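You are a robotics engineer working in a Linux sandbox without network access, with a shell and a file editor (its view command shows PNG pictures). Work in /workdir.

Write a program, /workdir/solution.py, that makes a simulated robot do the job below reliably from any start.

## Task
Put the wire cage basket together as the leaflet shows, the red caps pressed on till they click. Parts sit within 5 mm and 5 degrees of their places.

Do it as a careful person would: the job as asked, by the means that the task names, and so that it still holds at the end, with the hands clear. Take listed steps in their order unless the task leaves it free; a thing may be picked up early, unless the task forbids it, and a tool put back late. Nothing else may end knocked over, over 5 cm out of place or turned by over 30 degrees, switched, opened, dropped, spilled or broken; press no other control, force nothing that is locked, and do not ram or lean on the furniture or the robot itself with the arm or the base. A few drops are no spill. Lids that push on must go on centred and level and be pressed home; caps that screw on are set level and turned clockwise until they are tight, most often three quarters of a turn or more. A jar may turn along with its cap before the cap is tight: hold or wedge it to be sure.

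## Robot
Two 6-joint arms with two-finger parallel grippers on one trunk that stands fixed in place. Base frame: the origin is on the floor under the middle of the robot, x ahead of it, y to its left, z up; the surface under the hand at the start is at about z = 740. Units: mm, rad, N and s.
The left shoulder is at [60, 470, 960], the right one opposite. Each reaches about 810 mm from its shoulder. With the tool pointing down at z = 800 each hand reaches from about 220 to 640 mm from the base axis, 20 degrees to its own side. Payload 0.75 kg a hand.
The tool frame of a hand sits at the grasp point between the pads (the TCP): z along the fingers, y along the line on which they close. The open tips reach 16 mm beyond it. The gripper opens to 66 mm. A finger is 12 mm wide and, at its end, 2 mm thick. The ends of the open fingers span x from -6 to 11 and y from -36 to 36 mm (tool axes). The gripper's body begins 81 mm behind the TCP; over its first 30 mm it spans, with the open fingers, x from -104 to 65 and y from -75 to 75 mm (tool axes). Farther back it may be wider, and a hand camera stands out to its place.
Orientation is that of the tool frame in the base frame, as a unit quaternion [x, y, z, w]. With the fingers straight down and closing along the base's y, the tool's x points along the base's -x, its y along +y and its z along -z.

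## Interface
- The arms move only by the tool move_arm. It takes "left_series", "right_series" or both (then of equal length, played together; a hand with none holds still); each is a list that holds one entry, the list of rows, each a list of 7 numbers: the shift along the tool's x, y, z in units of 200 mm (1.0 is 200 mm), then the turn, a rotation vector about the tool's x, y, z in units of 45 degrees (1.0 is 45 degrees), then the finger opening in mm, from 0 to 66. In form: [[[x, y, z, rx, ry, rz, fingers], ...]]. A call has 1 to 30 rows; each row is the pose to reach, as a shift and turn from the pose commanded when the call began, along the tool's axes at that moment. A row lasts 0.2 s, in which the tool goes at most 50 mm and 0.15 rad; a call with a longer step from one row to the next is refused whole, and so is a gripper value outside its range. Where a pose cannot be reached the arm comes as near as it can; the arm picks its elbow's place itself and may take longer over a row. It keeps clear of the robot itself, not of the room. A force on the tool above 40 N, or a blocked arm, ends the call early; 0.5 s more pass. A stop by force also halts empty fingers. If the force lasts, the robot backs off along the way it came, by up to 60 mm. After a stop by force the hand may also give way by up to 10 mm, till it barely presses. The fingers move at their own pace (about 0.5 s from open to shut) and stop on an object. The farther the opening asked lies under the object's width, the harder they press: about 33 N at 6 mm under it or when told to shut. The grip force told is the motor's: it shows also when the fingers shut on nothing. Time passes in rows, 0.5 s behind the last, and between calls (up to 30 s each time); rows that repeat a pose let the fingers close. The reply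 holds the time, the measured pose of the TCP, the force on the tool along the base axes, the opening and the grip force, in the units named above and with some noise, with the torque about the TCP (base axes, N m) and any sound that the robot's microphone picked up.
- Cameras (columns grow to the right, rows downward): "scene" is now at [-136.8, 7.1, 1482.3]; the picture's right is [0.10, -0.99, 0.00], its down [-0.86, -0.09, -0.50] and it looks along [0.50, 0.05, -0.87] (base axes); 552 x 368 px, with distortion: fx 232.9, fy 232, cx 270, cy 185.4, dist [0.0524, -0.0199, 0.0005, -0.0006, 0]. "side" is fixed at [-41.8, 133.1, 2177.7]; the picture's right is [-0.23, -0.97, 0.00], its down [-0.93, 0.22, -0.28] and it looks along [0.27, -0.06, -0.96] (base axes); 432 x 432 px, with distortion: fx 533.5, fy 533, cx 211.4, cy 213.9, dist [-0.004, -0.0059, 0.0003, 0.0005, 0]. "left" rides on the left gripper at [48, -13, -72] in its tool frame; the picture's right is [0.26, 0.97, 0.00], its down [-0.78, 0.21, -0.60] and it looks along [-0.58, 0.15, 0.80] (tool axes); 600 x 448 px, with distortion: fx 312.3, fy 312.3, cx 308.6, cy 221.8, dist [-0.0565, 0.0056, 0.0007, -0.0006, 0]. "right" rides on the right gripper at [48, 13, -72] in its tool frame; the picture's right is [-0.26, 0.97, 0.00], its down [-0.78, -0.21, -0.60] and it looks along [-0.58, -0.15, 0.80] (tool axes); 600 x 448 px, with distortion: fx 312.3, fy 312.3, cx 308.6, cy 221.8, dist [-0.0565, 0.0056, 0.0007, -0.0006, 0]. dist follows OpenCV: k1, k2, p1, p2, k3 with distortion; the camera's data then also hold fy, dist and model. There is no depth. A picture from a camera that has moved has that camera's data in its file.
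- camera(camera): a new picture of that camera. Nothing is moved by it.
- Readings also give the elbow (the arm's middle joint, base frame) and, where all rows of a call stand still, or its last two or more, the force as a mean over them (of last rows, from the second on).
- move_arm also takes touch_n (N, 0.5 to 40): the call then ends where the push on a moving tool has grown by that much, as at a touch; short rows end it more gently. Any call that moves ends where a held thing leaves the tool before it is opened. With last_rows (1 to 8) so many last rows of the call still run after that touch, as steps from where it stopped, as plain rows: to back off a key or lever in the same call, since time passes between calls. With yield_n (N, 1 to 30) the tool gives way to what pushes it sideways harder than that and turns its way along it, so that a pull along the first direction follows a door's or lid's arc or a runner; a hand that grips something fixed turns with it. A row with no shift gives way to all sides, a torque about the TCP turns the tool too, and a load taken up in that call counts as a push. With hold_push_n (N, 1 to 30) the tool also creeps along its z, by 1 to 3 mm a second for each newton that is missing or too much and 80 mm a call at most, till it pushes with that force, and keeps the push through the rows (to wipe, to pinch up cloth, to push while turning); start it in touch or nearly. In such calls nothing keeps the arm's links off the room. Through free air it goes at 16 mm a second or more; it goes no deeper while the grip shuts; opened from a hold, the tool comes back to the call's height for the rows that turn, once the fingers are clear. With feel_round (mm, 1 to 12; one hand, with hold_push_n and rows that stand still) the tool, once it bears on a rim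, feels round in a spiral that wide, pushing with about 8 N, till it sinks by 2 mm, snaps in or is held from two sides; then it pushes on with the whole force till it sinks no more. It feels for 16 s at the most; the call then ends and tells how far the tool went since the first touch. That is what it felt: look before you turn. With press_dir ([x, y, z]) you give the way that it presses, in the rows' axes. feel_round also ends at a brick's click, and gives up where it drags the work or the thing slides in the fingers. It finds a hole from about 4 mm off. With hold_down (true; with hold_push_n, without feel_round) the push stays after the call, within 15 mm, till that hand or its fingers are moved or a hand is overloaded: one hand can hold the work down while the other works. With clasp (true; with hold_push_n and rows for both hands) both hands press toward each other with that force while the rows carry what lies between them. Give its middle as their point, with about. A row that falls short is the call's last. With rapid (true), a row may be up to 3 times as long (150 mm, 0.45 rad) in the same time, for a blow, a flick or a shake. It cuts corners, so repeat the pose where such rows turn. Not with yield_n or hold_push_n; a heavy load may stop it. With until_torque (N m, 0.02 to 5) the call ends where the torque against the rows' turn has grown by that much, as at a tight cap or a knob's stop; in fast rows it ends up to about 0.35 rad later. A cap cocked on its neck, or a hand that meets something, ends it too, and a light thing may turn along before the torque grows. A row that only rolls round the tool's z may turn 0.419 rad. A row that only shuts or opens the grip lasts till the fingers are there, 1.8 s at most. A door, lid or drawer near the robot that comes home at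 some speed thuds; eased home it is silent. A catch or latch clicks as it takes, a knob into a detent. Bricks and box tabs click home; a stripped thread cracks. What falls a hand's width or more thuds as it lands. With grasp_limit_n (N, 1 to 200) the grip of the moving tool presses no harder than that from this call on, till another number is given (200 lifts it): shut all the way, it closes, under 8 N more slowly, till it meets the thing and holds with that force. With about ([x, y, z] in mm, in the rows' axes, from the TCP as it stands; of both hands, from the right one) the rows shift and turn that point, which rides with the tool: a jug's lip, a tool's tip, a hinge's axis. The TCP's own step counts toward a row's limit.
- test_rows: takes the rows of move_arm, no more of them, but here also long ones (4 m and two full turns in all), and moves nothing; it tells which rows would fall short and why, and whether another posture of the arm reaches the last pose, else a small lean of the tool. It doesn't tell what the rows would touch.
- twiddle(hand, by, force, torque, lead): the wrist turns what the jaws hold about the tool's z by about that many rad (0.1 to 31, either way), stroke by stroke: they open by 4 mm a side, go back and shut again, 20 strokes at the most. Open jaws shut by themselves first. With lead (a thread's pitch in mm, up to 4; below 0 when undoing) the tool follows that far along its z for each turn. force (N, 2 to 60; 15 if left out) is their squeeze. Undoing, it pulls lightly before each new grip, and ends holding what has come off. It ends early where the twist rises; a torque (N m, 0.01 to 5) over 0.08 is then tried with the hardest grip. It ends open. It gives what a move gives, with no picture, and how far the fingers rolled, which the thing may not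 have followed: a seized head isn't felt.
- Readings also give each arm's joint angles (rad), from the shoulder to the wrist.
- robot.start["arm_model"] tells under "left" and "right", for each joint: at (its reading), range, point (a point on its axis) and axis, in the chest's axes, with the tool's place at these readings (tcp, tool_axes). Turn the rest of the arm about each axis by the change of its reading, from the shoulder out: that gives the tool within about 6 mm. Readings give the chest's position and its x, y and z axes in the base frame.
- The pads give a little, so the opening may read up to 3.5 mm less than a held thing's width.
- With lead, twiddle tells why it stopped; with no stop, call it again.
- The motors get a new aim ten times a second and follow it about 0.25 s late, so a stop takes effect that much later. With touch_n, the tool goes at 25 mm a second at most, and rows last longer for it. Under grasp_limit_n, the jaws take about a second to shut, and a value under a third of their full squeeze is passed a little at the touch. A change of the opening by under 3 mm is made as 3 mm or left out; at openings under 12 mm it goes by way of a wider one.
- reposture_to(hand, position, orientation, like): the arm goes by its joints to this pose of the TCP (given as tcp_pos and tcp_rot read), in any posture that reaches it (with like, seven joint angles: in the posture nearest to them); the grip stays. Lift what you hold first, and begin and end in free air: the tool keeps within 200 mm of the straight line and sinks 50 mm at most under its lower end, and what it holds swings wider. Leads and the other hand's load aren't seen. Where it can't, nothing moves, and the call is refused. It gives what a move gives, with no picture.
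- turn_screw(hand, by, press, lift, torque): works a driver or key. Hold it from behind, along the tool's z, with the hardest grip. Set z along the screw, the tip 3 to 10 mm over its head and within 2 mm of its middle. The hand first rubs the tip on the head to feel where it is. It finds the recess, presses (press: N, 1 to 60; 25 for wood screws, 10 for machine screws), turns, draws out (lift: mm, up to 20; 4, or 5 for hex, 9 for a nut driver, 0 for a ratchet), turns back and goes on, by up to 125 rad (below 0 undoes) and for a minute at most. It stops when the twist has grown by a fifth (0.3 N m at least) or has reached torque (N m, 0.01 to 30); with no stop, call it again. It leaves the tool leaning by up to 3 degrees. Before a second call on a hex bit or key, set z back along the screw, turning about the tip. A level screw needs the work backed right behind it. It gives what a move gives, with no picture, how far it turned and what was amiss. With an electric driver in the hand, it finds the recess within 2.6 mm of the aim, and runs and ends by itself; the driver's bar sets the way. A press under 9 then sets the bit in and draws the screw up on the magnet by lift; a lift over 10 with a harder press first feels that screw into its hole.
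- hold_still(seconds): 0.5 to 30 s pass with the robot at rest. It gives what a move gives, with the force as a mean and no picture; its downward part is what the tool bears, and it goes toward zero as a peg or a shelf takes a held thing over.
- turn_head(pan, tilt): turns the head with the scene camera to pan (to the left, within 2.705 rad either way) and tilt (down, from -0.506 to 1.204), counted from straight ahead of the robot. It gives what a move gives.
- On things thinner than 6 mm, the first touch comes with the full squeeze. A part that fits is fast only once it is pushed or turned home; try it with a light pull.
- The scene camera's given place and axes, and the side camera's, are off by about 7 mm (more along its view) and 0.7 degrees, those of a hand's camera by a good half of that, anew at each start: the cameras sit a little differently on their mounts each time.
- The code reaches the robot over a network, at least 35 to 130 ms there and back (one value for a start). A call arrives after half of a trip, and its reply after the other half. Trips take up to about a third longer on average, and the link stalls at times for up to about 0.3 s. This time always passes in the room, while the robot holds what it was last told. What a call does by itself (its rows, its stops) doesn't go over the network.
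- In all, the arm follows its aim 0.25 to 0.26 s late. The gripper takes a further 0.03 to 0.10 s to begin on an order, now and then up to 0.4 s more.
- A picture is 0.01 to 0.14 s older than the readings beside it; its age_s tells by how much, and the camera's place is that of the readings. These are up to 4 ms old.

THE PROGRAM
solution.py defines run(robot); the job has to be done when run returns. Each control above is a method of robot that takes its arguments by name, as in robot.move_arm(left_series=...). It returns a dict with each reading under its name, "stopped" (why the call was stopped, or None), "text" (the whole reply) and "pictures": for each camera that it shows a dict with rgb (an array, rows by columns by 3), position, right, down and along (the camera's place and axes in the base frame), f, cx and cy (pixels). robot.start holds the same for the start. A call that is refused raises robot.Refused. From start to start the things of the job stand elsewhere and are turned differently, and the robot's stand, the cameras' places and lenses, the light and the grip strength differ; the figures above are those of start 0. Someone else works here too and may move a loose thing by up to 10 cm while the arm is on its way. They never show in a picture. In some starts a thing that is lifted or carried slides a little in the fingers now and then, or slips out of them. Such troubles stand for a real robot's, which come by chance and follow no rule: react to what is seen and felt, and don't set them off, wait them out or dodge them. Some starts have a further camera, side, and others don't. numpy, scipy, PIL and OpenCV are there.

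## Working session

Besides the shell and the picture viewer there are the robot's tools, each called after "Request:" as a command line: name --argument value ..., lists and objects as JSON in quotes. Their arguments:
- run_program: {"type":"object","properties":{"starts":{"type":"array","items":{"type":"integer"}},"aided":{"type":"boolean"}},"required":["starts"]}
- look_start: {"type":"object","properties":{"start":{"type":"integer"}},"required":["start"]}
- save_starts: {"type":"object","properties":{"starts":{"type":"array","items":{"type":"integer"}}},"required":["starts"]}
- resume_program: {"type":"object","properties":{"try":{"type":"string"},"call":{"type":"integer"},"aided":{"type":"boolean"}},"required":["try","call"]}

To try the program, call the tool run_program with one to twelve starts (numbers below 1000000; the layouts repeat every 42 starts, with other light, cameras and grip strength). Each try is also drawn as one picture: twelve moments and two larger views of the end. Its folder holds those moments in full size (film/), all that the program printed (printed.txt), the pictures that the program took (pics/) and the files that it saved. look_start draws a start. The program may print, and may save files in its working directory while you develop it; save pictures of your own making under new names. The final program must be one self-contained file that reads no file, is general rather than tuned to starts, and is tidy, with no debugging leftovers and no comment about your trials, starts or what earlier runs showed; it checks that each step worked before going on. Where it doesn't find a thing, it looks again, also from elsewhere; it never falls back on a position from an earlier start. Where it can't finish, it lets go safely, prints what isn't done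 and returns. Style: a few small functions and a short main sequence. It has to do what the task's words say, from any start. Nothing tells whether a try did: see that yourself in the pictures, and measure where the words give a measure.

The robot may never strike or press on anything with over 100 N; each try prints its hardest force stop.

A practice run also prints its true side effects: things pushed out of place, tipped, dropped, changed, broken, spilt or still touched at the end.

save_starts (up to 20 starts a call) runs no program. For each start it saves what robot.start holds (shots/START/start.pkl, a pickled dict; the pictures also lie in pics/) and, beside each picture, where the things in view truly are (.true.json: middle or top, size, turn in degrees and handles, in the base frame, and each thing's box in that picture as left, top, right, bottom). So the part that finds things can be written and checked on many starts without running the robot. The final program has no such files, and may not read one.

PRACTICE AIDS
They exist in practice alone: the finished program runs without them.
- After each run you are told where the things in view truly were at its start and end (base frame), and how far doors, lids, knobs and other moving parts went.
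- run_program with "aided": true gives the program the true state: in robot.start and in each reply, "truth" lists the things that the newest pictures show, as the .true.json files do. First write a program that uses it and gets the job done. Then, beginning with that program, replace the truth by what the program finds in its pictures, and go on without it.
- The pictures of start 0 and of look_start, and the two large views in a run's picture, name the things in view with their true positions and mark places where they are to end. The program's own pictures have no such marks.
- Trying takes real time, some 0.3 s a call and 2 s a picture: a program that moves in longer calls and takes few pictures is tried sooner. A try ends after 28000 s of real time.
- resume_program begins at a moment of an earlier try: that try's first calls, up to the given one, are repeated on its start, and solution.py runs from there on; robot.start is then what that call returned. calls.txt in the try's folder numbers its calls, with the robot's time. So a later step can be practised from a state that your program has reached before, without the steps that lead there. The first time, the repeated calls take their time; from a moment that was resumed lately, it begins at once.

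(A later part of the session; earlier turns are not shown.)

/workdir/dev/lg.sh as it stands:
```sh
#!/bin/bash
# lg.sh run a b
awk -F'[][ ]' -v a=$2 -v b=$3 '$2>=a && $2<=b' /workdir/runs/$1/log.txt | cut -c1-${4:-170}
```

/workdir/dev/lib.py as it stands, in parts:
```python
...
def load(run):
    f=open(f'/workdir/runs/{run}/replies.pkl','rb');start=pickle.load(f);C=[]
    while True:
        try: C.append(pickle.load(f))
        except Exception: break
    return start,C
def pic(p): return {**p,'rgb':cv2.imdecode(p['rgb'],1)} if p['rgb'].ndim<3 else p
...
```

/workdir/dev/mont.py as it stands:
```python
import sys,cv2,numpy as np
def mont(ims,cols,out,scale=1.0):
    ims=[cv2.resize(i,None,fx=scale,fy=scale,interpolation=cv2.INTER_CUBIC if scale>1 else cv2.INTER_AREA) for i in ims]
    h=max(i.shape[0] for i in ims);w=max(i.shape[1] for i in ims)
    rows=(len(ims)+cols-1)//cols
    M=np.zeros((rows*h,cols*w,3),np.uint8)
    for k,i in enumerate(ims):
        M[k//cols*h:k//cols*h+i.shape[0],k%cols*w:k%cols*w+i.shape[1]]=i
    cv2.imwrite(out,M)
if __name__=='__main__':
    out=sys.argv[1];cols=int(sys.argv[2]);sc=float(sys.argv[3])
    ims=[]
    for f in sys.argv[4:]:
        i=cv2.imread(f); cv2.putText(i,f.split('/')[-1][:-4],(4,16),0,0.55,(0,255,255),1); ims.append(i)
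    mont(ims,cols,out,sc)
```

Request:
run_program --starts '[128,136,138,139,140,141,142,145,146,148,150,151]' --aided true

```text
start 128: the program ran to its end; ended at 1147 s after 580 calls; force stops 0; side effects: none; picture: runs/023_start128/film.png
truly, at the start (base frame, mm): basket deck middle [508.0, -69.0, 774.0], turned 167.0 degrees; corner post middle [561.0, -254.0, 825.0], turned -85.0 degrees; corner post middle [568.0, -326.0, 825.0], turned -85.0 degrees; corner post middle [482.0, -261.0, 825.0], turned -85.0 degrees; corner post middle [488.0, -333.0, 825.0], turned -85.0 degrees; long wire panel middle [648.0, 296.0, 813.0], turned -96.0 degrees; long wire panel middle [583.0, 303.0, 813.0], turned -96.0 degrees; short wire panel middle [519.0, 310.0, 813.0], turned -96.0 degrees; short wire panel middle [454.0, 317.0, 813.0], turned -96.0 degrees; low wire divider middle [389.0, 324.0, 800.0], turned -96.0 degrees; post cap middle [382.0, -341.0, 749.0], turned -62.0 degrees; post cap middle [650.0, -321.0, 749.0], turned -173.0 degrees; post cap middle [496.0, -439.0, 749.0], turned -154.0 degrees; post cap middle [746.0, -360.0, 749.0], turned 66.0 degrees; panel rack middle [518.0, 310.0, 765.0], turned -96.0 degrees
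truly, at the end (base frame, mm): basket deck middle [480.0, -81.0, 774.0], turned 163.0 degrees; corner post middle [332.0, -128.0, 827.0], turned -16.0 degrees; corner post middle [628.0, -34.0, 827.0], turned -107.0 degrees; corner post middle [383.0, 41.0, 827.0], turned -17.0 degrees; corner post middle [577.0, -202.0, 827.0], turned -107.0 degrees; long wire panel middle [455.0, -165.0, 833.0], turned 163.0 degrees; long wire panel middle [506.0, 4.0, 833.0], turned -17.0 degrees; short wire panel middle [358.0, -43.0, 833.0], turned -106.0 degrees; short wire panel middle [602.0, -118.0, 833.0], turned 73.0 degrees; low wire divider middle [478.0, -79.0, 820.0], turned -107.0 degrees; post cap middle [628.0, -34.0, 906.0], turned 23.0 degrees; post cap middle [332.0, -128.0, 906.0], turned 2.0 degrees; post cap middle [383.0, 41.0, 906.0], turned 148.0 degrees; post cap middle [577.0, -202.0, 906.0], turned 90.0 degrees
truly, parts that move: light switch rocker turns from -7 (shut) to 7 (open) degrees: 7 at the start, 7 to 7 on the way, 7 at the end

start 136: the program ran to its end; ended at 1121 s after 582 calls; force stops 0; side effects: none; picture: runs/023_start136/film.png
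truly, at the start (base frame, mm): basket deck middle [594.0, -53.0, 774.0], turned -83.0 degrees; corner post middle [684.0, -312.0, 825.0], turned -101.0 degrees; corner post middle [671.0, -382.0, 825.0], turned -101.0 degrees; corner post middle [606.0, -296.0, 825.0], turned -101.0 degrees; corner post middle [592.0, -367.0, 825.0], turned -101.0 degrees; long wire panel middle [674.0, 318.0, 813.0], turned -93.0 degrees; long wire panel middle [609.0, 321.0, 813.0], turned -93.0 degrees; short wire panel middle [544.0, 324.0, 813.0], turned -93.0 degrees; short wire panel middle [479.0, 327.0, 813.0], turned -93.0 degrees; low wire divider middle [414.0, 330.0, 800.0], turned -93.0 degrees; post cap middle [417.0, -4.0, 749.0], turned 29.0 degrees; post cap middle [477.0, -278.0, 749.0], turned -26.0 degrees; post cap middle [497.0, -430.0, 749.0], turned -153.0 degrees; post cap middle [758.0, -324.0, 749.0], turned 95.0 degrees; panel rack middle [544.0, 324.0, 765.0], turned -93.0 degrees
truly, at the end (base frame, mm): basket deck middle [594.0, -53.0, 774.0], turned -83.0 degrees; corner post middle [522.0, -191.0, 827.0], turned -84.0 degrees; corner post middle [491.0, 63.0, 827.0], turned -84.0 degrees; corner post middle [666.0, 85.0, 827.0], turned 96.0 degrees; corner post middle [697.0, -169.0, 827.0], turned -173.0 degrees; long wire panel middle [507.0, -65.0, 833.0], turned -83.0 degrees; long wire panel middle [682.0, -41.0, 833.0], turned -83.0 degrees; short wire panel middle [578.0, 74.0, 833.0], turned -172.0 degrees; short wire panel middle [610.0, -180.0, 833.0], turned -173.0 degrees; low wire divider middle [593.0, -51.0, 820.0], turned 7.0 degrees; post cap middle [666.0, 85.0, 906.0], turned -11.0 degrees; post cap middle [491.0, 63.0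, 906.0], turned -78.0 degrees; post cap middle [697.0, -169.0, 906.0], turned -156.0 degrees; post cap middle [522.0, -191.0, 906.0], turned -172.0 degrees
truly, parts that move: light switch rocker turns from -7 (shut) to 7 (open) degrees: 7 at the start, 7 to 7 on the way, 7 at the end

start 138: the program ran to its end; ended at 1122 s after 568 calls; force stops 0; side effects: none; picture: runs/023_start138/film.png
truly, at the start (base frame, mm): basket deck middle [464.0, -25.0, 774.0], turned 88.0 degrees; corner post middle [580.0, -224.0, 825.0], turned -90.0 degrees; corner post middle [580.0, -296.0, 825.0], turned -90.0 degrees; corner post middle [500.0, -224.0, 825.0], turned -90.0 degrees; corner post middle [500.0, -296.0, 825.0], turned -90.0 degrees; long wire panel middle [586.0, 329.0, 813.0], turned -79.0 degrees; long wire panel middle [523.0, 317.0, 813.0], turned -79.0 degrees; short wire panel middle [459.0, 305.0, 813.0], turned -79.0 degrees; short wire panel middle [395.0, 293.0, 813.0], turned -79.0 degrees; low wire divider middle [331.0, 281.0, 800.0], turned -79.0 degrees; post cap middle [711.0, -285.0, 749.0], turned 123.0 degrees; post cap middle [411.0, -298.0, 749.0], turned -4.0 degrees; post cap middle [469.0, -393.0, 749.0], turned -152.0 degrees; post cap middle [390.0, -423.0, 749.0], turned 61.0 degrees; panel rack middle [458.0, 305.0, 765.0], turned -79.0 degrees; post stand middle [540.0, -260.0, 755.0], turned -90.0 degrees
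truly, at the end (base frame, mm): basket deck middle [464.0, -25.0, 774.0], turned 88.0 degrees; corner post middle [371.0, -150.0, 827.0], turned -92.0 degrees; corner post middle [548.0, -156.0, 827.0], turned -92.0 degrees; corner post middle [380.0, 105.0, 827.0], turned -93.0 degrees; corner post middle [556.0, 99.0, 827.0], turned -2.0 degrees; long wire panel middle [376.0, -23.0, 833.0], turned -92.0 degrees; long wire panel middle [552.0, -29.0, 833.0], turned -92.0 degrees; short wire panel middle [468.0, 102.0, 833.0], turned 178.0 degrees; short wire panel middle [458.0, -153.0, 833.0], turned 178.0 degrees; low wire divider middle [463.0, -27.0, 820.0], turned 178.0 degrees; post cap middle [548.0, -156.0, 906.0], turned 63.0 degrees; post cap middle [371.0, -150.0, 906.0], turned 36.0 degrees; post cap middle [380.0, 105.0, 906.0], turned 150.0 degrees; post cap middle [556.0, 99.0, 906.0], turned 169.0 degrees; light switch rocker middle [836.0, 350.0, 1243.0], turned to 7.0 degrees (shut -7.0, open 7.0)
truly, parts that move: light switch rocker turns from -7 (shut) to 7 (open) degrees: 7 at the start, 7 to 7 on the way, 7 at the end

start 139: the program ran to its end; ended at 1203 s after 619 calls; force stops 0; side effects: none; picture: runs/023_start139/film.png
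truly, at the start (base frame, mm): basket deck middle [466.0, 61.0, 774.0], turned -92.0 degrees; corner post middle [659.0, -187.0, 825.0], turned -92.0 degrees; corner post middle [656.0, -259.0, 825.0], turned -92.0 degrees; corner post middle [579.0, -184.0, 825.0], turned -92.0 degrees; corner post middle [576.0, -256.0, 825.0], turned -92.0 degrees; long wire panel middle [607.0, 381.0, 813.0], turned -91.0 degrees; long wire panel middle [542.0, 383.0, 813.0], turned -91.0 degrees; short wire panel middle [477.0, 385.0, 813.0], turned -91.0 degrees; short wire panel middle [412.0, 386.0, 813.0], turned -91.0 degrees; low wire divider middle [347.0, 388.0, 800.0], turned -91.0 degrees; post cap middle [306.0, -40.0, 749.0], turned 54.0 degrees; post cap middle [378.0, -242.0, 749.0], turned -88.0 degrees; post cap middle [335.0, -333.0, 749.0], turned -7.0 degrees; post cap middle [442.0, -146.0, 749.0], turned 168.0 degrees; panel rack middle [476.0, 385.0, 765.0], turned -91.0 degrees; leaflet middle [739.0, 75.0, 873.0], turned -90.0 degrees
truly, at the end (base frame, mm): basket deck middle [466.0, 61.0, 774.0], turned -92.0 degrees; corner post middle [381.0, 191.0, 827.0], turned -1.0 degrees; corner post middle [374.0, -65.0, 827.0], turned -92.0 degrees; corner post middle [550.0, -70.0, 827.0], turned -91.0 degrees; corner post middle [557.0, 186.0, 827.0], turned -92.0 degrees; long wire panel middle [378.0, 64.0, 833.0], turned -92.0 degrees; long wire panel middle [554.0, 58.0, 833.0], turned -92.0 degrees; short wire panel middle [462.0, -67.0, 833.0], turned 178.0 degrees; short wire panel middle [468.0, 189.0, 833.0], turned -1.0 degrees; low wire divider middle [465.0, 62.0, 820.0], turned 178.0 degrees; post cap middle [381.0, 191.0, 906.0],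 turned -177.0 degrees; post cap middle [557.0, 186.0, 906.0], turned 12.0 degrees; post cap middle [550.0, -70.0, 906.0], turned -153.0 degrees; post cap middle [374.0, -65.0, 906.0], turned -9.0 degrees; light switch rocker middle [835.0, 400.0, 1243.0], turned to 7.0 degrees (shut -7.0, open 7.0)
truly, parts that move: light switch rocker turns from -7 (shut) to 7 (open) degrees: 7 at the start, 7 to 7 on the way, 7 at the end

start 140: the program ran to its end; ended at 274 s after 138 calls; force stops 0; side effects: none; picture: runs/023_start140/film.png
truly, at the start (base frame, mm): basket deck middle [589.0, 55.0, 774.0], turned -87.0 degrees; corner post middle [610.0, -202.0, 825.0], turned -85.0 degrees; corner post middle [616.0, -274.0, 825.0], turned -85.0 degrees; corner post middle [530.0, -209.0, 825.0], turned -85.0 degrees; corner post middle [536.0, -281.0, 825.0], turned -85.0 degrees; long wire panel middle [692.0, 365.0, 813.0], turned -91.0 degrees; long wire panel middle [627.0, 367.0, 813.0], turned -91.0 degrees; short wire panel middle [562.0, 368.0, 813.0], turned -91.0 degrees; short wire panel middle [497.0, 370.0, 813.0], turned -91.0 degrees; low wire divider middle [431.0, 371.0, 800.0], turned -91.0 degrees; post cap middle [691.0, -177.0, 749.0], turned 162.0 degrees; post cap middle [419.0, -319.0, 749.0], turned -25.0 degrees; post cap middle [542.0, -422.0, 749.0], turned 51.0 degrees; post cap middle [421.0, -104.0, 749.0], turned -94.0 degrees; panel rack middle [561.0, 368.0, 765.0], turned -91.0 degrees
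truly, at the end (base frame, mm): basket deck middle [589.0, 55.0, 774.0], turned -87.0 degrees; corner post middle [610.0, -202.0, 825.0], turned -85.0 degrees; corner post middle [616.0, -274.0, 825.0], turned -85.0 degrees; corner post middle [703.0, 192.0, 782.0], turned -133.0 degrees; corner post middle [684.0, -68.0, 827.0], turned -177.0 degrees; long wire panel middle [692.0, 365.0, 813.0], turned -91.0 degrees; long wire panel middle [627.0, 367.0, 813.0], turned -91.0 degrees; short wire panel middle [562.0, 368.0, 813.0], turned -91.0 degrees; short wire panel middle [497.0, 370.0, 813.0], turned -91.0 degrees; low wire divider middle [431.0, 371.0, 800.0], turned -91.0 degrees; post cap middle [691.0, -177.0, 749.0], turned 162.0 degrees; post cap middle [419.0, -319.0, 749.0], turned -25.0 degrees; post cap middle [542.0, -422.0, 749.0], turned 51.0 degrees; post cap middle [421.0, -104.0, 749.0], turned -94.0 degrees
truly, parts that move: light switch rocker turns from -7 (shut) to 7 (open) degrees: 7 at the start, 7 to 7 on the way, 7 at the end
Stopped, since the hands cannot bring a post to its place. Not in place: 3 x post, 1 x divider, 2 x short panel, 2 x long panel, 4 x cap

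start 141: the program ran to its end; ended at 1179 s after 584 calls; force stops 0; side effects: none; picture: runs/023_start141/film.png
truly, at the start (base frame, mm): basket deck middle [406.0, 16.0, 774.0], turned -1.0 degrees; corner post middle [545.0, -248.0, 825.0], turned -71.0 degrees; corner post middle [569.0, -316.0, 825.0], turned -71.0 degrees; corner post middle [469.0, -275.0, 825.0], turned -71.0 degrees; corner post middle [493.0, -343.0, 825.0], turned -71.0 degrees; long wire panel middle [561.0, 304.0, 813.0], turned -90.0 degrees; long wire panel middle [496.0, 305.0, 813.0], turned -90.0 degrees; short wire panel middle [431.0, 305.0, 813.0], turned -90.0 degrees; short wire panel middle [366.0, 305.0, 813.0], turned -90.0 degrees; low wire divider middle [300.0, 305.0, 800.0], turned -90.0 degrees; post cap middle [272.0, -138.0, 749.0], turned -179.0 degrees; post cap middle [294.0, -342.0, 749.0], turned -63.0 degrees; post cap middle [273.0, -276.0, 749.0], turned 39.0 degrees; post cap middle [425.0, -174.0, 749.0], turned 18.0 degrees; panel rack middle [430.0, 305.0, 765.0], turned -90.0 degrees; leaflet middle [693.0, 32.0, 873.0], turned -92.0 degrees
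truly, at the end (base frame, mm): basket deck middle [406.0, 16.0, 774.0], turned -1.0 degrees; corner post middle [276.0, -69.0, 827.0], turned -1.0 degrees; corner post middle [532.0, -75.0, 827.0], turned 180.0 degrees; corner post middle [280.0, 107.0, 827.0], turned -2.0 degrees; corner post middle [536.0, 101.0, 827.0], turned -2.0 degrees; long wire panel middle [403.0, -72.0, 833.0], turned 179.0 degrees; long wire panel middle [408.0, 104.0, 833.0], turned 179.0 degrees; short wire panel middle [534.0, 13.0, 833.0], turned -91.0 degrees; short wire panel middle [278.0, 19.0, 833.0], turned 89.0 degrees; low wire divider middle [408.0, 17.0, 820.0], turned 89.0 degrees; post cap middle [280.0, 107.0, 906.0], turned 86.0 degrees; post cap middle [532.0, -75.0, 906.0], turned -127.0 degrees; post cap middle [276.0, -69.0, 906.0], turned 32.0 degrees; post cap middle [536.0, 101.0, 906.0], turned 57.0 degrees; light switch rocker middle [786.0, 350.0, 1243.0], turned to 7.0 degrees (shut -7.0, open 7.0)
truly, parts that move: light switch rocker turns from -7 (shut) to 7 (open) degrees: 7 at the start, 7 to 7 on the way, 7 at the end

start 142: the program ran to its end; ended at 1091 s after 554 calls; force stops 0; side effects: none; picture: runs/023_start142/film.png
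truly, at the start (base frame, mm): basket deck middle [434.0, -58.0, 774.0], turned 93.0 degrees; corner post middle [509.0, -325.0, 825.0], turned -102.0 degrees; corner post middle [495.0, -395.0, 825.0], turned -102.0 degrees; corner post middle [431.0, -309.0, 825.0], turned -102.0 degrees; corner post middle [416.0, -379.0, 825.0], turned -102.0 degrees; long wire panel middle [534.0, 317.0, 813.0], turned -79.0 degrees; long wire panel middle [470.0, 305.0, 813.0], turned -79.0 degrees; short wire panel middle [406.0, 292.0, 813.0], turned -79.0 degrees; short wire panel middle [342.0, 280.0, 813.0], turned -79.0 degrees; low wire divider middle [278.0, 267.0, 800.0], turned -79.0 degrees; post cap middle [631.0, -374.0, 749.0], turned 135.0 degrees; post cap middle [279.0, -253.0, 749.0], turned -171.0 degrees; post cap middle [313.0, -449.0, 749.0], turned 36.0 degrees; post cap middle [314.0, -357.0, 749.0], turned 128.0 degrees; post stand middle [463.0, -352.0, 755.0], turned -102.0 degrees; panel rack middle [405.0, 292.0, 765.0], turned -79.0 degrees
truly, at the end (base frame, mm): basket deck middle [434.0, -58.0, 774.0], turned 93.0 degrees; corner post middle [340.0, 65.0, 827.0], turned -87.0 degrees; corner post middle [529.0, -181.0, 827.0], turned -87.0 degrees; corner post middle [353.0, -190.0, 827.0], turned -87.0 degrees; corner post middle [516.0, 74.0, 827.0], turned -87.0 degrees; long wire panel middle [346.0, -62.0, 833.0], turned -87.0 degrees; long wire panel middle [522.0, -55.0, 833.0], turned -87.0 degrees; short wire panel middle [441.0, -185.0, 833.0], turned -177.0 degrees; short wire panel middle [427.0, 70.0, 833.0], turned -177.0 degrees; low wire divider middle [433.0, -60.0, 820.0], turned -177.0 degrees; post cap middle [516.0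, 74.0, 906.0], turned 158.0 degrees; post cap middle [340.0, 65.0, 906.0], turned 65.0 degrees; post cap middle [353.0, -190.0, 906.0], turned -10.0 degrees; post cap middle [529.0, -181.0, 906.0], turned 0.0 degrees; light switch rocker middle [785.0, 300.0, 1243.0], turned to 7.0 degrees (shut -7.0, open 7.0)
truly, parts that move: light switch rocker turns from -7 (shut) to 7 (open) degrees: 7 at the start, 7 to 7 on the way, 7 at the end

start 145: the program ran to its end; ended at 1221 s after 600 calls; force stops 0; side effects: none; picture: runs/023_start145/film.png
truly, at the start (base frame, mm): basket deck middle [524.0, 2.0, 774.0], turned -90.0 degrees; corner post middle [611.0, -241.0, 825.0], turned -84.0 degrees; corner post middle [618.0, -313.0, 825.0], turned -84.0 degrees; corner post middle [531.0, -249.0, 825.0], turned -84.0 degrees; corner post middle [538.0, -321.0, 825.0], turned -84.0 degrees; long wire panel middle [649.0, 355.0, 813.0], turned -93.0 degrees; long wire panel middle [584.0, 358.0, 813.0], turned -93.0 degrees; short wire panel middle [519.0, 361.0, 813.0], turned -93.0 degrees; short wire panel middle [454.0, 364.0, 813.0], turned -93.0 degrees; low wire divider middle [389.0, 367.0, 800.0], turned -93.0 degrees; post cap middle [431.0, -213.0, 749.0], turned -135.0 degrees; post cap middle [427.0, -357.0, 749.0], turned -59.0 degrees; post cap middle [363.0, -376.0, 749.0], turned 163.0 degrees; post cap middle [366.0, 50.0, 749.0], turned 36.0 degrees; post stand middle [574.0, -281.0, 755.0], turned -84.0 degrees; panel rack middle [518.0, 361.0, 765.0], turned -93.0 degrees
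truly, at the end (base frame, mm): basket deck middle [524.0, 2.0, 774.0], turned -90.0 degrees; corner post middle [437.0, 131.0, 827.0], turned -91.0 degrees; corner post middle [434.0, -126.0, 827.0], turned -91.0 degrees; corner post middle [612.0, 129.0, 827.0], turned 89.0 degrees; corner post middle [611.0, -127.0, 827.0], turned -179.0 degrees; long wire panel middle [435.0, 3.0, 833.0], turned -90.0 degrees; long wire panel middle [611.0, 1.0, 833.0], turned -91.0 degrees; short wire panel middle [524.0, 130.0, 833.0], turned 180.0 degrees; short wire panel middle [523.0, -127.0, 833.0], turned 179.0 degrees; low wire divider middle [524.0, 3.0, 820.0], turned 179.0 degrees; post cap middle [434.0, -126.0, 906.0], turned -138.0 degrees; post cap middle [612.0, 129.0, 906.0], turned 57.0 degrees; post cap middle [611.0, -127.0, 906.0], turned -34.0 degrees; post cap middle [437.0, 131.0, 906.0], turned 107.0 degrees; light switch rocker middle [885.0, 350.0, 1243.0], turned to 7.0 degrees (shut -7.0, open 7.0)
truly, parts that move: light switch rocker turns from -7 (shut) to 7 (open) degrees: 7 at the start, 7 to 7 on the way, 7 at the end

start 146: the program ran to its end; ended at 1188 s after 575 calls; force stops 0; side effects: none; picture: runs/023_start146/film.png
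truly, at the start (base frame, mm): basket deck middle [461.0, -63.0, 774.0], turned -89.0 degrees; corner post middle [489.0, -285.0, 825.0], turned -94.0 degrees; corner post middle [484.0, -357.0, 825.0], turned -94.0 degrees; corner post middle [409.0, -280.0, 825.0], turned -94.0 degrees; corner post middle [404.0, -352.0, 825.0], turned -94.0 degrees; long wire panel middle [560.0, 287.0, 813.0], turned -89.0 degrees; long wire panel middle [495.0, 286.0, 813.0], turned -89.0 degrees; short wire panel middle [430.0, 285.0, 813.0], turned -89.0 degrees; short wire panel middle [365.0, 284.0, 813.0], turned -89.0 degrees; low wire divider middle [300.0, 283.0, 800.0], turned -89.0 degrees; post cap middle [294.0, -272.0, 749.0], turned 64.0 degrees; post cap middle [360.0, -434.0, 749.0], turned 155.0 degrees; post cap middle [311.0, 110.0, 749.0], turned -99.0 degrees; post cap middle [284.0, -172.0, 749.0], turned -163.0 degrees; post stand middle [446.0, -318.0, 755.0], turned -94.0 degrees; panel rack middle [429.0, 285.0, 765.0], turned -89.0 degrees
truly, at the end (base frame, mm): basket deck middle [461.0, -63.0, 774.0], turned -89.0 degrees; corner post middle [372.0, 64.0, 827.0], turned -89.0 degrees; corner post middle [548.0, 66.0, 827.0], turned 0.0 degrees; corner post middle [551.0, -190.0, 827.0], turned 1.0 degrees; corner post middle [375.0, -192.0, 827.0], turned -89.0 degrees; long wire panel middle [374.0, -63.0, 833.0], turned -89.0 degrees; long wire panel middle [549.0, -61.0, 833.0], turned 91.0 degrees; short wire panel middle [462.0, -191.0, 833.0], turned -180.0 degrees; short wire panel middle [460.0, 65.0, 833.0], turned -179.0 degrees; low wire divider middle [463.0, -62.0, 820.0], turned -179.0 degrees; post cap middle [375.0, -192.0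, 906.0], turned 97.0 degrees; post cap middle [372.0, 64.0, 906.0], turned 33.0 degrees; post cap middle [548.0, 66.0, 906.0], turned 158.0 degrees; post cap middle [551.0, -190.0, 906.0], turned -64.0 degrees; light switch rocker middle [786.0, 300.0, 1243.0], turned to 7.0 degrees (shut -7.0, open 7.0)
truly, parts that move: light switch rocker turns from -7 (shut) to 7 (open) degrees: 7 at the start, 7 to 7 on the way, 7 at the end

start 148: the program ran to its end; ended at 760 s after 388 calls; force stops 0; side effects: none; picture: runs/023_start148/film.png
truly, at the start (base frame, mm): basket deck middle [522.0, 142.0, 774.0], turned -95.0 degrees; corner post middle [660.0, -192.0, 825.0], turned -120.0 degrees; corner post middle [625.0, -255.0, 825.0], turned -120.0 degrees; corner post middle [591.0, -153.0, 825.0], turned -120.0 degrees; corner post middle [555.0, -215.0, 825.0], turned -120.0 degrees; long wire panel middle [637.0, 477.0, 813.0], turned -85.0 degrees; long wire panel middle [572.0, 471.0, 813.0], turned -85.0 degrees; short wire panel middle [507.0, 466.0, 813.0], turned -85.0 degrees; short wire panel middle [443.0, 460.0, 813.0], turned -85.0 degrees; low wire divider middle [378.0, 455.0, 800.0], turned -85.0 degrees; post cap middle [375.0, -103.0, 749.0], turned -12.0 degrees; post cap middle [358.0, 36.0, 749.0], turned -13.0 degrees; post cap middle [448.0, -80.0, 749.0], turned 71.0 degrees; post cap middle [414.0, -173.0, 749.0], turned 12.0 degrees; panel rack middle [507.0, 466.0, 765.0], turned -85.0 degrees
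truly, at the end (base frame, mm): basket deck middle [522.0, 142.0, 774.0], turned -95.0 degrees; corner post middle [445.0, 277.0, 827.0], turned -94.0 degrees; corner post middle [620.0, 262.0, 827.0], turned -5.0 degrees; corner post middle [424.0, 22.0, 827.0], turned -95.0 degrees; corner post middle [599.0, 7.0, 827.0], turned -5.0 degrees; long wire panel middle [678.0, 506.0, 752.0], turned -117.0 degrees; long wire panel middle [572.0, 471.0, 813.0], turned -85.0 degrees; short wire panel middle [512.0, 14.0, 833.0], turned -5.0 degrees; short wire panel middle [531.0, 270.0, 833.0], turned -5.0 degrees; low wire divider middle [522.0, 140.0, 820.0], turned 175.0 degrees; post cap middle [375.0, -103.0, 749.0], turned -12.0 degrees; post cap middle [358.0, 36.0, 749.0], turned -13.0 degrees; post cap middle [448.0, -80.0, 749.0], turned 71.0 degrees; post cap middle [414.0, -173.0, 749.0], turned 12.0 degrees; light switch rocker middle [885.0, 450.0, 1243.0], turned to 7.0 degrees (shut -7.0, open 7.0)
truly, parts that move: light switch rocker turns from -7 (shut) to 7 (open) degrees: 7 at the start, 7 to 7 on the way, 7 at the end
Stopped, since the hands cannot bring a long panel to its place. Not in place: 2 x long panel, 4 x cap

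start 150: the program ran to its end; ended at 1202 s after 597 calls; force stops 0; side effects: none; picture: runs/023_start150/film.png
truly, at the start (base frame, mm): basket deck middle [506.0, 95.0, 774.0], turned -94.0 degrees; corner post middle [583.0, -149.0, 825.0], turned -96.0 degrees; corner post middle [575.0, -221.0, 825.0], turned -96.0 degrees; corner post middle [503.0, -140.0, 825.0], turned -96.0 degrees; corner post middle [495.0, -212.0, 825.0], turned -96.0 degrees; long wire panel middle [604.0, 417.0, 813.0], turned -92.0 degrees; long wire panel middle [539.0, 419.0, 813.0], turned -92.0 degrees; short wire panel middle [474.0, 421.0, 813.0], turned -92.0 degrees; short wire panel middle [409.0, 423.0, 813.0], turned -92.0 degrees; low wire divider middle [344.0, 425.0, 800.0], turned -92.0 degrees; post cap middle [372.0, -214.0, 749.0], turned 141.0 degrees; post cap middle [323.0, 175.0, 749.0], turned -144.0 degrees; post cap middle [350.0, -148.0, 749.0], turned 149.0 degrees; post cap middle [340.0, -51.0, 749.0], turned 161.0 degrees; panel rack middle [474.0, 421.0, 765.0], turned -92.0 degrees
truly, at the end (base frame, mm): basket deck middle [506.0, 95.0, 774.0], turned -94.0 degrees; corner post middle [409.0, -26.0, 827.0], turned -95.0 degrees; corner post middle [603.0, 216.0, 827.0], turned -5.0 degrees; corner post middle [428.0, 229.0, 827.0], turned -5.0 degrees; corner post middle [585.0, -39.0, 827.0], turned 176.0 degrees; long wire panel middle [418.0, 101.0, 833.0], turned -94.0 degrees; long wire panel middle [594.0, 88.0, 833.0], turned -94.0 degrees; short wire panel middle [496.0, -32.0, 833.0], turned 176.0 degrees; short wire panel middle [516.0, 223.0, 833.0], turned -4.0 degrees; low wire divider middle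 [506.0, 97.0, 820.0], turned 176.0 degrees; post cap middle [409.0, -26.0, 906.0], turned 112.0 degrees; post cap middle [428.0, 229.0, 906.0], turned 78.0 degrees; post cap middle [585.0, -39.0, 906.0], turned 97.0 degrees; post cap middle [603.0, 216.0, 906.0], turned -124.0 degrees; light switch rocker middle [836.0, 400.0, 1243.0], turned to 7.0 degrees (shut -7.0, open 7.0)
truly, parts that move: light switch rocker turns from -7 (shut) to 7 (open) degrees: 7 at the start, 7 to 7 on the way, 7 at the end

start 151: the program ran to its end; ended at 1392 s after 684 calls; force stops 0; side effects: none; picture: runs/023_start151/film.png
truly, at the start (base frame, mm): basket deck middle [494.0, -42.0, 774.0], turned -95.0 degrees; corner post middle [580.0, -253.0, 825.0], turned -90.0 degrees; corner post middle [580.0, -325.0, 825.0], turned -90.0 degrees; corner post middle [500.0, -253.0, 825.0], turned -90.0 degrees; corner post middle [500.0, -325.0, 825.0], turned -90.0 degrees; long wire panel middle [583.0, 280.0, 813.0], turned -92.0 degrees; long wire panel middle [519.0, 282.0, 813.0], turned -92.0 degrees; short wire panel middle [454.0, 285.0, 813.0], turned -92.0 degrees; short wire panel middle [389.0, 287.0, 813.0], turned -92.0 degrees; low wire divider middle [323.0, 290.0, 800.0], turned -92.0 degrees; post cap middle [414.0, -275.0, 749.0], turned -82.0 degrees; post cap middle [312.0, -259.0, 749.0], turned 90.0 degrees; post cap middle [392.0, -458.0, 749.0], turned -24.0 degrees; post cap middle [319.0, -157.0, 749.0], turned -151.0 degrees; panel rack middle [453.0, 285.0, 765.0], turned -92.0 degrees
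truly, at the end (base frame, mm): basket deck middle [494.0, -42.0, 774.0], turned -95.0 degrees; corner post middle [396.0, -162.0, 827.0], turned -95.0 degrees; corner post middle [592.0, 79.0, 827.0], turned -4.0 degrees; corner post middle [416.0, 93.0, 827.0], turned -94.0 degrees; corner post middle [571.0, -176.0, 827.0], turned 176.0 degrees; long wire panel middle [406.0, -34.0, 833.0], turned -95.0 degrees; long wire panel middle [582.0, -48.0, 833.0], turned -95.0 degrees; short wire panel middle [504.0, 87.0, 833.0], turned -5.0 degrees; short wire panel middle [484.0, -169.0, 833.0], turned 175.0 degrees; low wire divider middle [496.0, -40.0, 820.0], turned 175.0 degrees; post cap middle [592.0, 79.0, 906.0], turned -75.0 degrees; post cap middle [571.0, -176.0, 906.0], turned 19.0 degrees; post cap middle [396.0, -162.0, 906.0], turned 14.0 degrees; post cap middle [416.0, 93.0, 906.0], turned -22.0 degrees; light switch rocker middle [836.0, 300.0, 1243.0], turned to 7.0 degrees (shut -7.0, open 7.0)
truly, parts that move: light switch rocker turns from -7 (shut) to 7 (open) degrees: 7 at the start, 7 to 7 on the way, 7 at the end
```

```bash
cd /workdir/dev; cp -r src old/src023; python3 s2.py 023 | cut -c1-520; bash lg.sh 023_start140 84 100 150; bash lg.sh 023_start148 326 348 150
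```

```text
start128  p. p. p. p(174c10po)[174 post has slid in the fingers]. d. sH. s. l. lH. c. c. c. c. DONE END 580 1147s cpu218
start136  p. pH. p~154. p. dH. sH. s. lH. l. c. c~504. c. c. DONE END 582 1121s cpu201
start138  pH. p. p. p. d. s~271. sH. l. l. c. c. c. c[532 cap is not where it should be] c. DONE END 568 1122s cpu231
start139  pH. p. p. p. d. s~279(288c2sh). sH. l. l. c. cR c~522. c~563. c~603. DONE END 619 1203s cpu225
start140  p. pH[100 left arm was stopped: stopped in row 18 (left hand): the held thing left the too][101 DROP post [628.3 172.5 819.2] est-true [-65.6 -25.5 114. ] yaw -133.0 tilt 109][114 hunt [19.7 15.8] [28, 15, 40, 16]][114 FOUND post [0.4 0.8 0.5] est-true [ 90.  -96.2  12.4] yaw -133.0 tilt 109][122 hunt [14.4 13.1] [26, 19, 26, 21, 15, 18, 15]][122 FOUND post [0.5 0.8 0.2] est-true [  74.9 -111.7   17.6] yaw -133.0 tilt 109][122 hands cannot bring a post to its place][138 TROUBLE GAVE UP the hands cannot br
start141  pH. p. p. p. d. s. s. l. l(399c6lo)[400 long panel did not go in]. c. c. c. c. DONE END 584 1179s cpu259
start142  p. p. p. p. d. sH. s. l. l. c~433. c. c. c. DONE END 554 1091s cpu238
start145  p. pH. p. p. d. sH. s. lH. l. c. cR c. c. c. DONE END 600 1221s cpu217
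start146  p. pH(95c6po). p. p. d. sH. s. lH. l. c. c. c~527. c. DONE END 575 1188s cpu237
start148  pH. pH. pH. p. d. s. s. l[351 left arm was stopped: stopped in row 5 (left hand): the held thing left the tool][352 DROP long panel [648.2 472.4 805. ] est-true [76.6  1.8 53.5] yaw -85.0 tilt 1][365 hunt [25.1 24.4] [22, 33, 50, 10]][365 FOUND long panel [-0.   1.  -0.1] est-true [11.4 -1.2  1. ] yaw -117.0 tilt 94][370 hunt [26.4 25.7] [20, 33, 48, 9, 44, 23]][370 FOUND long panel [ 0.1 -1.  -0. ] est-true [ 9.8 -3.7 -0.1] yaw -117.0 tilt 94][370 hands cannot bring a long panel to its place][388 TROUBLE
start150  pH. p. pH. p. d. s. s[302 short panel has turned too far in the fingers]H. l. l. c(454c2ca)~468(471c4ca)[472 cap did not go in]. c~520. c. c. DONE END 597 1202s cpu237
start151  pH. p. p. p. d. s. sH. lH. l. c[440 cap is not where it should be] c[450 cap is not where it should be] c[472 cap is not where it should be] c[490 cap is not where it should be] c[500 cap is not where it should be] c[510 cap is not where it should be] c. cR c. c. c. DONE END 684 1392s cpu329
[86 159s]   look right m2 st2:22/98 le3:57/86 po9:190/82 po10:160/82 po12:254/75
[86 159s] plan handover left at -0,100 lean 50 roll 0 tilt 50 [460.  -70.  822.5] [0. 0. 1.]
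[90 177s]   look left m5 de0:265/63 st2:20/74 le3:54/93 po10:70/71 po12:242/81
[92 183s]   look left m2 st2:52/93 po9:75/78 po11:155/76 po12:109/83
[94 185s]   look left m4 st2:54/93 po9:94/69 po11:167/74 po12:172/84
[96 188s] gripped 27.40 est-true [1.2 0.9 0.7] yaw -1.0 tilt 0
[100 200s] !! move_arm ['heard: thud', 'stopped in row 18 (left hand): the held thing left the tool; the commanded pose is now the measured one']
[100 200s] TROUBLE the left arm was stopped: stopped in row 18 (left hand): the held thing left the tool; the commanded pose is now the measured one
[326 635s]   look right m1 de0:131/93 ra1:24/64 le3:62/84 di4:76/90 sh5:48/79 sh6:159/85 lo7:12/64 lo8:19/60 po9:34/49 po10:157/80 po11:47/60 po12:117
[326 635s] entered [  1.2  -1.3 100.1  -0.5  -0.7  -0. ] est-true [ 7.1 -2.1  0.7] yaw -5.0 tilt 1
[327 639s]   lower [-0.   0.9 85.4  0.  -0.  -0.1] [  1.9  46.1  -0.6 -12.4   6.6   5.4]
[328 640s]   lower [ 0.1  0.6 71.7  0.3  0.1  0.1] [ -1.    6.8   6.6 -11.2   2.   -0.3]
[329 642s]   lower [-1.   1.  58.9 -0.1 -0.2  0.1] [-1.8  6.6 10.5 -8.8  0.4 -2.2]
[330 644s]   lower [ 0.1 -0.7 43.7 -0.1 -0.1  0.1] [  1.3  40.5   1.5 -12.    5.5   2.6]
[331 646s]   lower [ 0.3 -1.1 28.4 -0.3 -0.  -0.1] [ 1.   9.   2.6 -9.8  6.5  5.2]
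[332 647s]   lower [-0.8  0.2 13.5 -0.4 -0.2  0.1] [-2.4  9.5  9.7 -4.1  2.6 -2.5]
[333 649s]   lower [-0.5 -0.6  0.1 -0.2  0.1  0. ] [-1.8 10.4  0.5 -4.6  6.2  0.8]
[334 649s]   look right m4 de0:85/96 ra1:13/44 le3:62/90 di4:34/85 sh5:47/81 sh6:76/83 lo7:14/55 lo8:18/68 po9:35/52 po10:157/79 po12:98/89
[334 649s] entered [-0.1 -0.  -1.1  0.2 -0.  -0.4] est-true [ 6.4 -2.5 -0.5] yaw -5.0 tilt 0
[335 652s]   press 3 est-true [ 6.7 -2.7 -0.5] yaw -5.0 tilt 0
[339 657s]   look right m3 de0:89/93 ra1:22/61 le3:62/90 di4:52/83 sh5:57/82 sh6:94/87 lo7:13/55 lo8:19/68 po9:35/52 po10:158/81 po11:42/65 po12:117/8
[339 657s] placed [-0.2  0.2 -1.7  0.1 -0.  -0.2] est-true [ 6.5 -1.9 -1.1] yaw -5.0 tilt 1
[341 667s] plan long panel 5.90 left at -44,120 lean 36 roll -36 tilt 0 False
[343 672s]   look left m3 ra1:17/49 lo7:49/78 lo8:157/92
[345 674s]   look left m1 ra1:21/87 lo7:69/87 lo8:174/90
[347 677s] gripped 4.10 est-true [ 9.7 -2.4  0.2] yaw -85.0 tilt 1
```

```bash
cd /workdir/dev; ls ../runs/023_start140/ | grep -E "clue|noplan" | head -9 | tr '\n' ' '; ls ../runs/023_start148/ | grep -E "clue|noplan" | head -8 | tr '\n' ' '; export OMP_NUM_THREADS=1; python3 - <<'E'
from lib import *
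fs=[]
for run,n in (('023_start140',6),('023_start148',3)):
    s,C=load(run)
    ks=[int(f[-8:-4]) for f in sorted(glob.glob(f'../runs/{run}/clue*.pkl'))]
    ks=ks[1:7] if n==6 else [ks[1],ks[2],ks[4]]
    for k in ks:
        p=pic(list(C[k-1][2]['pictures'].values())[0]);f=f'/tmp/{run[-3:]}_{k}.png';cv2.imwrite(f,(255*(p['rgb'][:,:,::-1]/255)**.7).astype('u1'));fs.append(f)
os.system('python3 mont.py /tmp/m.png 3 0.8 '+' '.join(fs))
E
```

```text
clue0106.pkl clue0108.pkl clue0110.pkl clue0113.pkl clue0116.pkl clue0118.pkl clue0121.pkl noplan0122.pkl noplan0123.pkl clue0357.pkl clue0359.pkl clue0361.pkl clue0364.pkl clue0367.pkl clue0369.pkl noplan0370.pkl noplan0371.pkl 
```

View /tmp/m.png

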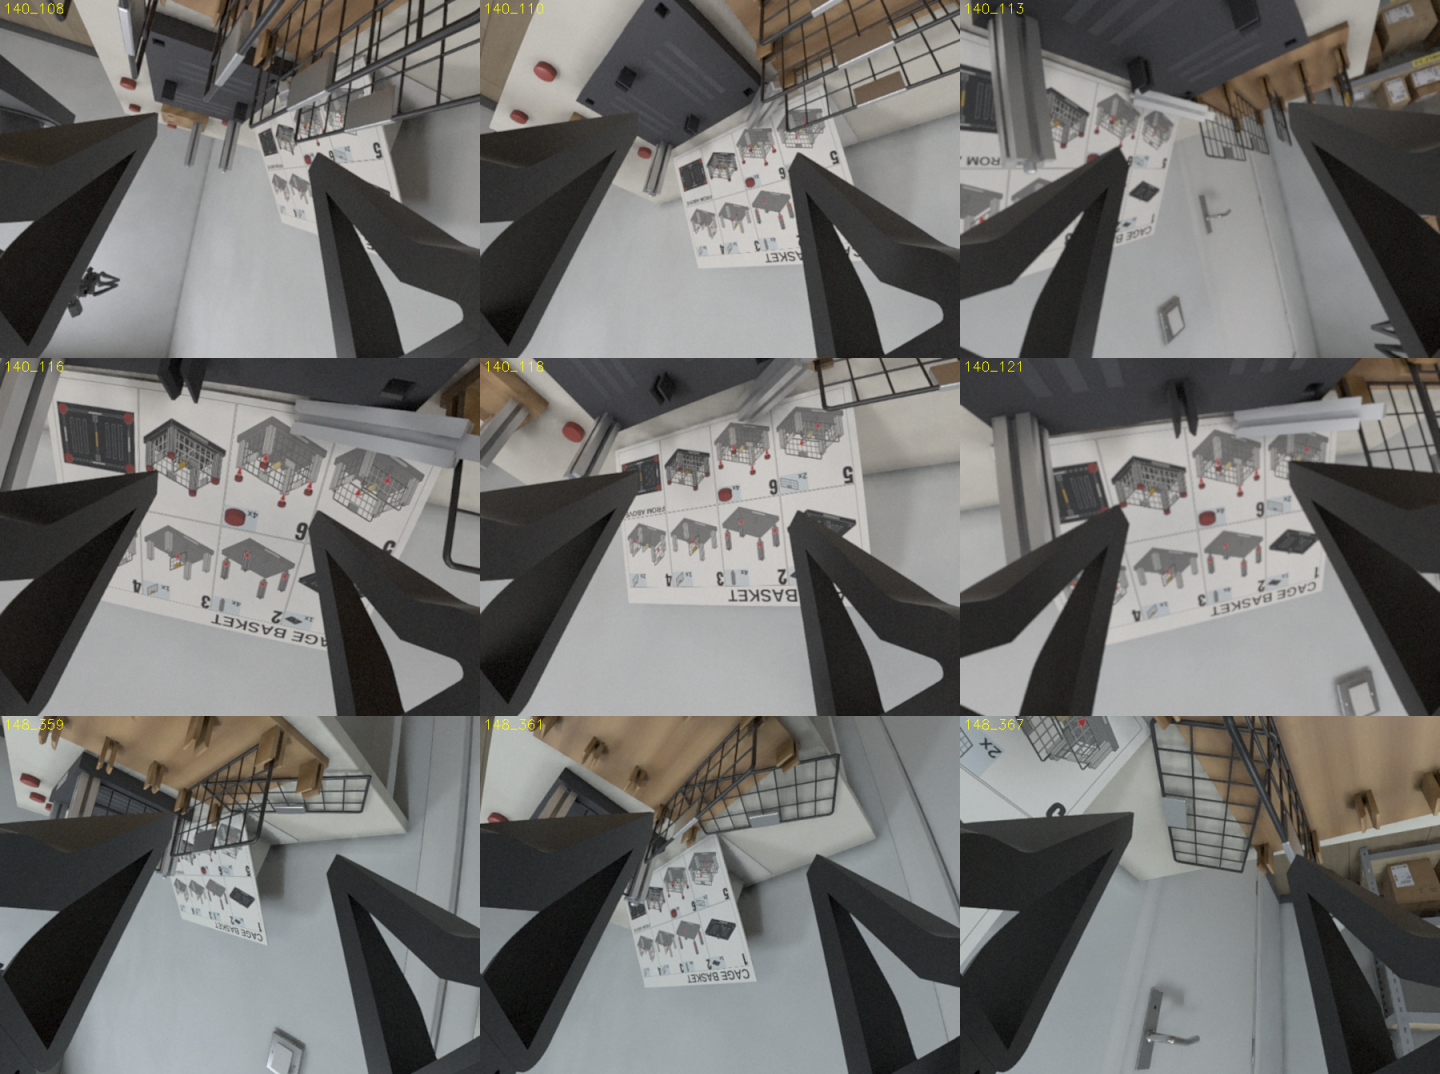

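```bash
cd /workdir/dev; bash lg.sh 023_start151 430 452 260 | sed -E 's/ (de|ra|st|le|di|sh|lo|po)[0-9]+:[0-9/]+(\(d[0-9]+\))?//g'; bash lg.sh 023_start138 524 534 260 | sed -E 's/ (de|ra|st|le|di|sh|lo|po)[0-9]+:[0-9/]+(\(d[0-9]+\))?//g'; export OMP_NUM_THREADS=1; python3 - <<'E'
from lib import *
fs=[]
for run,ks in (('023_start151',(440,450)),('023_start138',(532,)),('021_start115',(467,476)),('022_start133',(455,))):
    s,C=load(run)
    for k in ks:
        p=pic(list(C[k-1][2]['pictures'].values())[0]);f=f'/tmp/{run[-3:]}_{k}.png';cv2.imwrite(f,p['rgb'][:,:,::-1]);fs.append(f)
        im=cv2.GaussianBlur(p['rgb'].astype('f4'),(0,0),1);r=im[...,1]/(im[...,0]+1);m=(r<0.75)&(im[...,2]>0.8*im[...,1])&(im[...,0]>50)
        print(run,k,m.sum(),np.percentile(r[m],(10,50,80)).round(2).tolist() if m.any() else '')
os.system('python3 mont.py /tmp/m.png 3 0.6 '+' '.join(fs))
E
```

```text
[430 822s]   look right m6
[430 822s] placed [ 0.6 -0.4 -0.3  0.4  0.2 -0.3] est-true [ 7.3 -0.4  0.4] yaw -95.0 tilt 1
[433 832s] find cap 0.70
[434 832s] find cap 0.69
[435 832s] find cap 0.68
[436 832s] find cap 0.67
[436 832s] plan cap 9.70 right at -0,13 lean 50 roll 0 tilt 50 False
[438 850s]   look right m5 ca13:26/66 ca14:16/67(d3) ca15:12/68 ca16:60/42(d3)
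[440 852s]   look right m1 ca13:29/58 ca16:63/22
[440 852s]   look right m1 ca13:30/56
[440 852s] TROUBLE the cap is not where it should be
[442 859s]   look head m2
[443 859s] find cap 0.70
[444 859s] find cap 0.71
[445 859s] find cap 0.68
[446 859s] find cap 0.67
[446 859s] plan cap 9.69 right at -0,13 lean 50 roll 0 tilt 50 False
[448 877s]   look right m4 ca13:27/65 ca14:12/67 ca15:16/63(d3) ca16:59/37
[450 879s]   look right m2 ca13:29/61 ca16:63/21
[450 879s]   look right m2 ca13:30/58
[450 879s] TROUBLE the cap is not where it should be
[452 886s]   look head m1
[527 1042s]   look left m3 ca15:28/61
[527 1042s] placed [-0.1 -0.  -0.7 -0.5  0.5 -0. ] est-true [-1.7  2.4 -0.1] yaw 36.0 tilt 0
[530 1051s] find cap 0.55
[530 1051s] plan cap 9.67 right at 0,13 lean 55 roll 0 tilt 55 False
[532 1056s]   look right m0 ca16:64/0
[532 1056s]   look right m0
[532 1056s] TROUBLE the cap is not where it should be
[534 1061s]   look head m2
023_start151 440 3840 [0.44, 0.55, 0.64]
023_start151 450 3760 [0.44, 0.56, 0.64]
023_start138 532 11113 [0.39, 0.44, 0.47]
021_start115 467 2369 [0.44, 0.57, 0.66]
021_start115 476 2448 [0.44, 0.58, 0.66]
022_start133 455 2585 [0.44, 0.48, 0.56]
```

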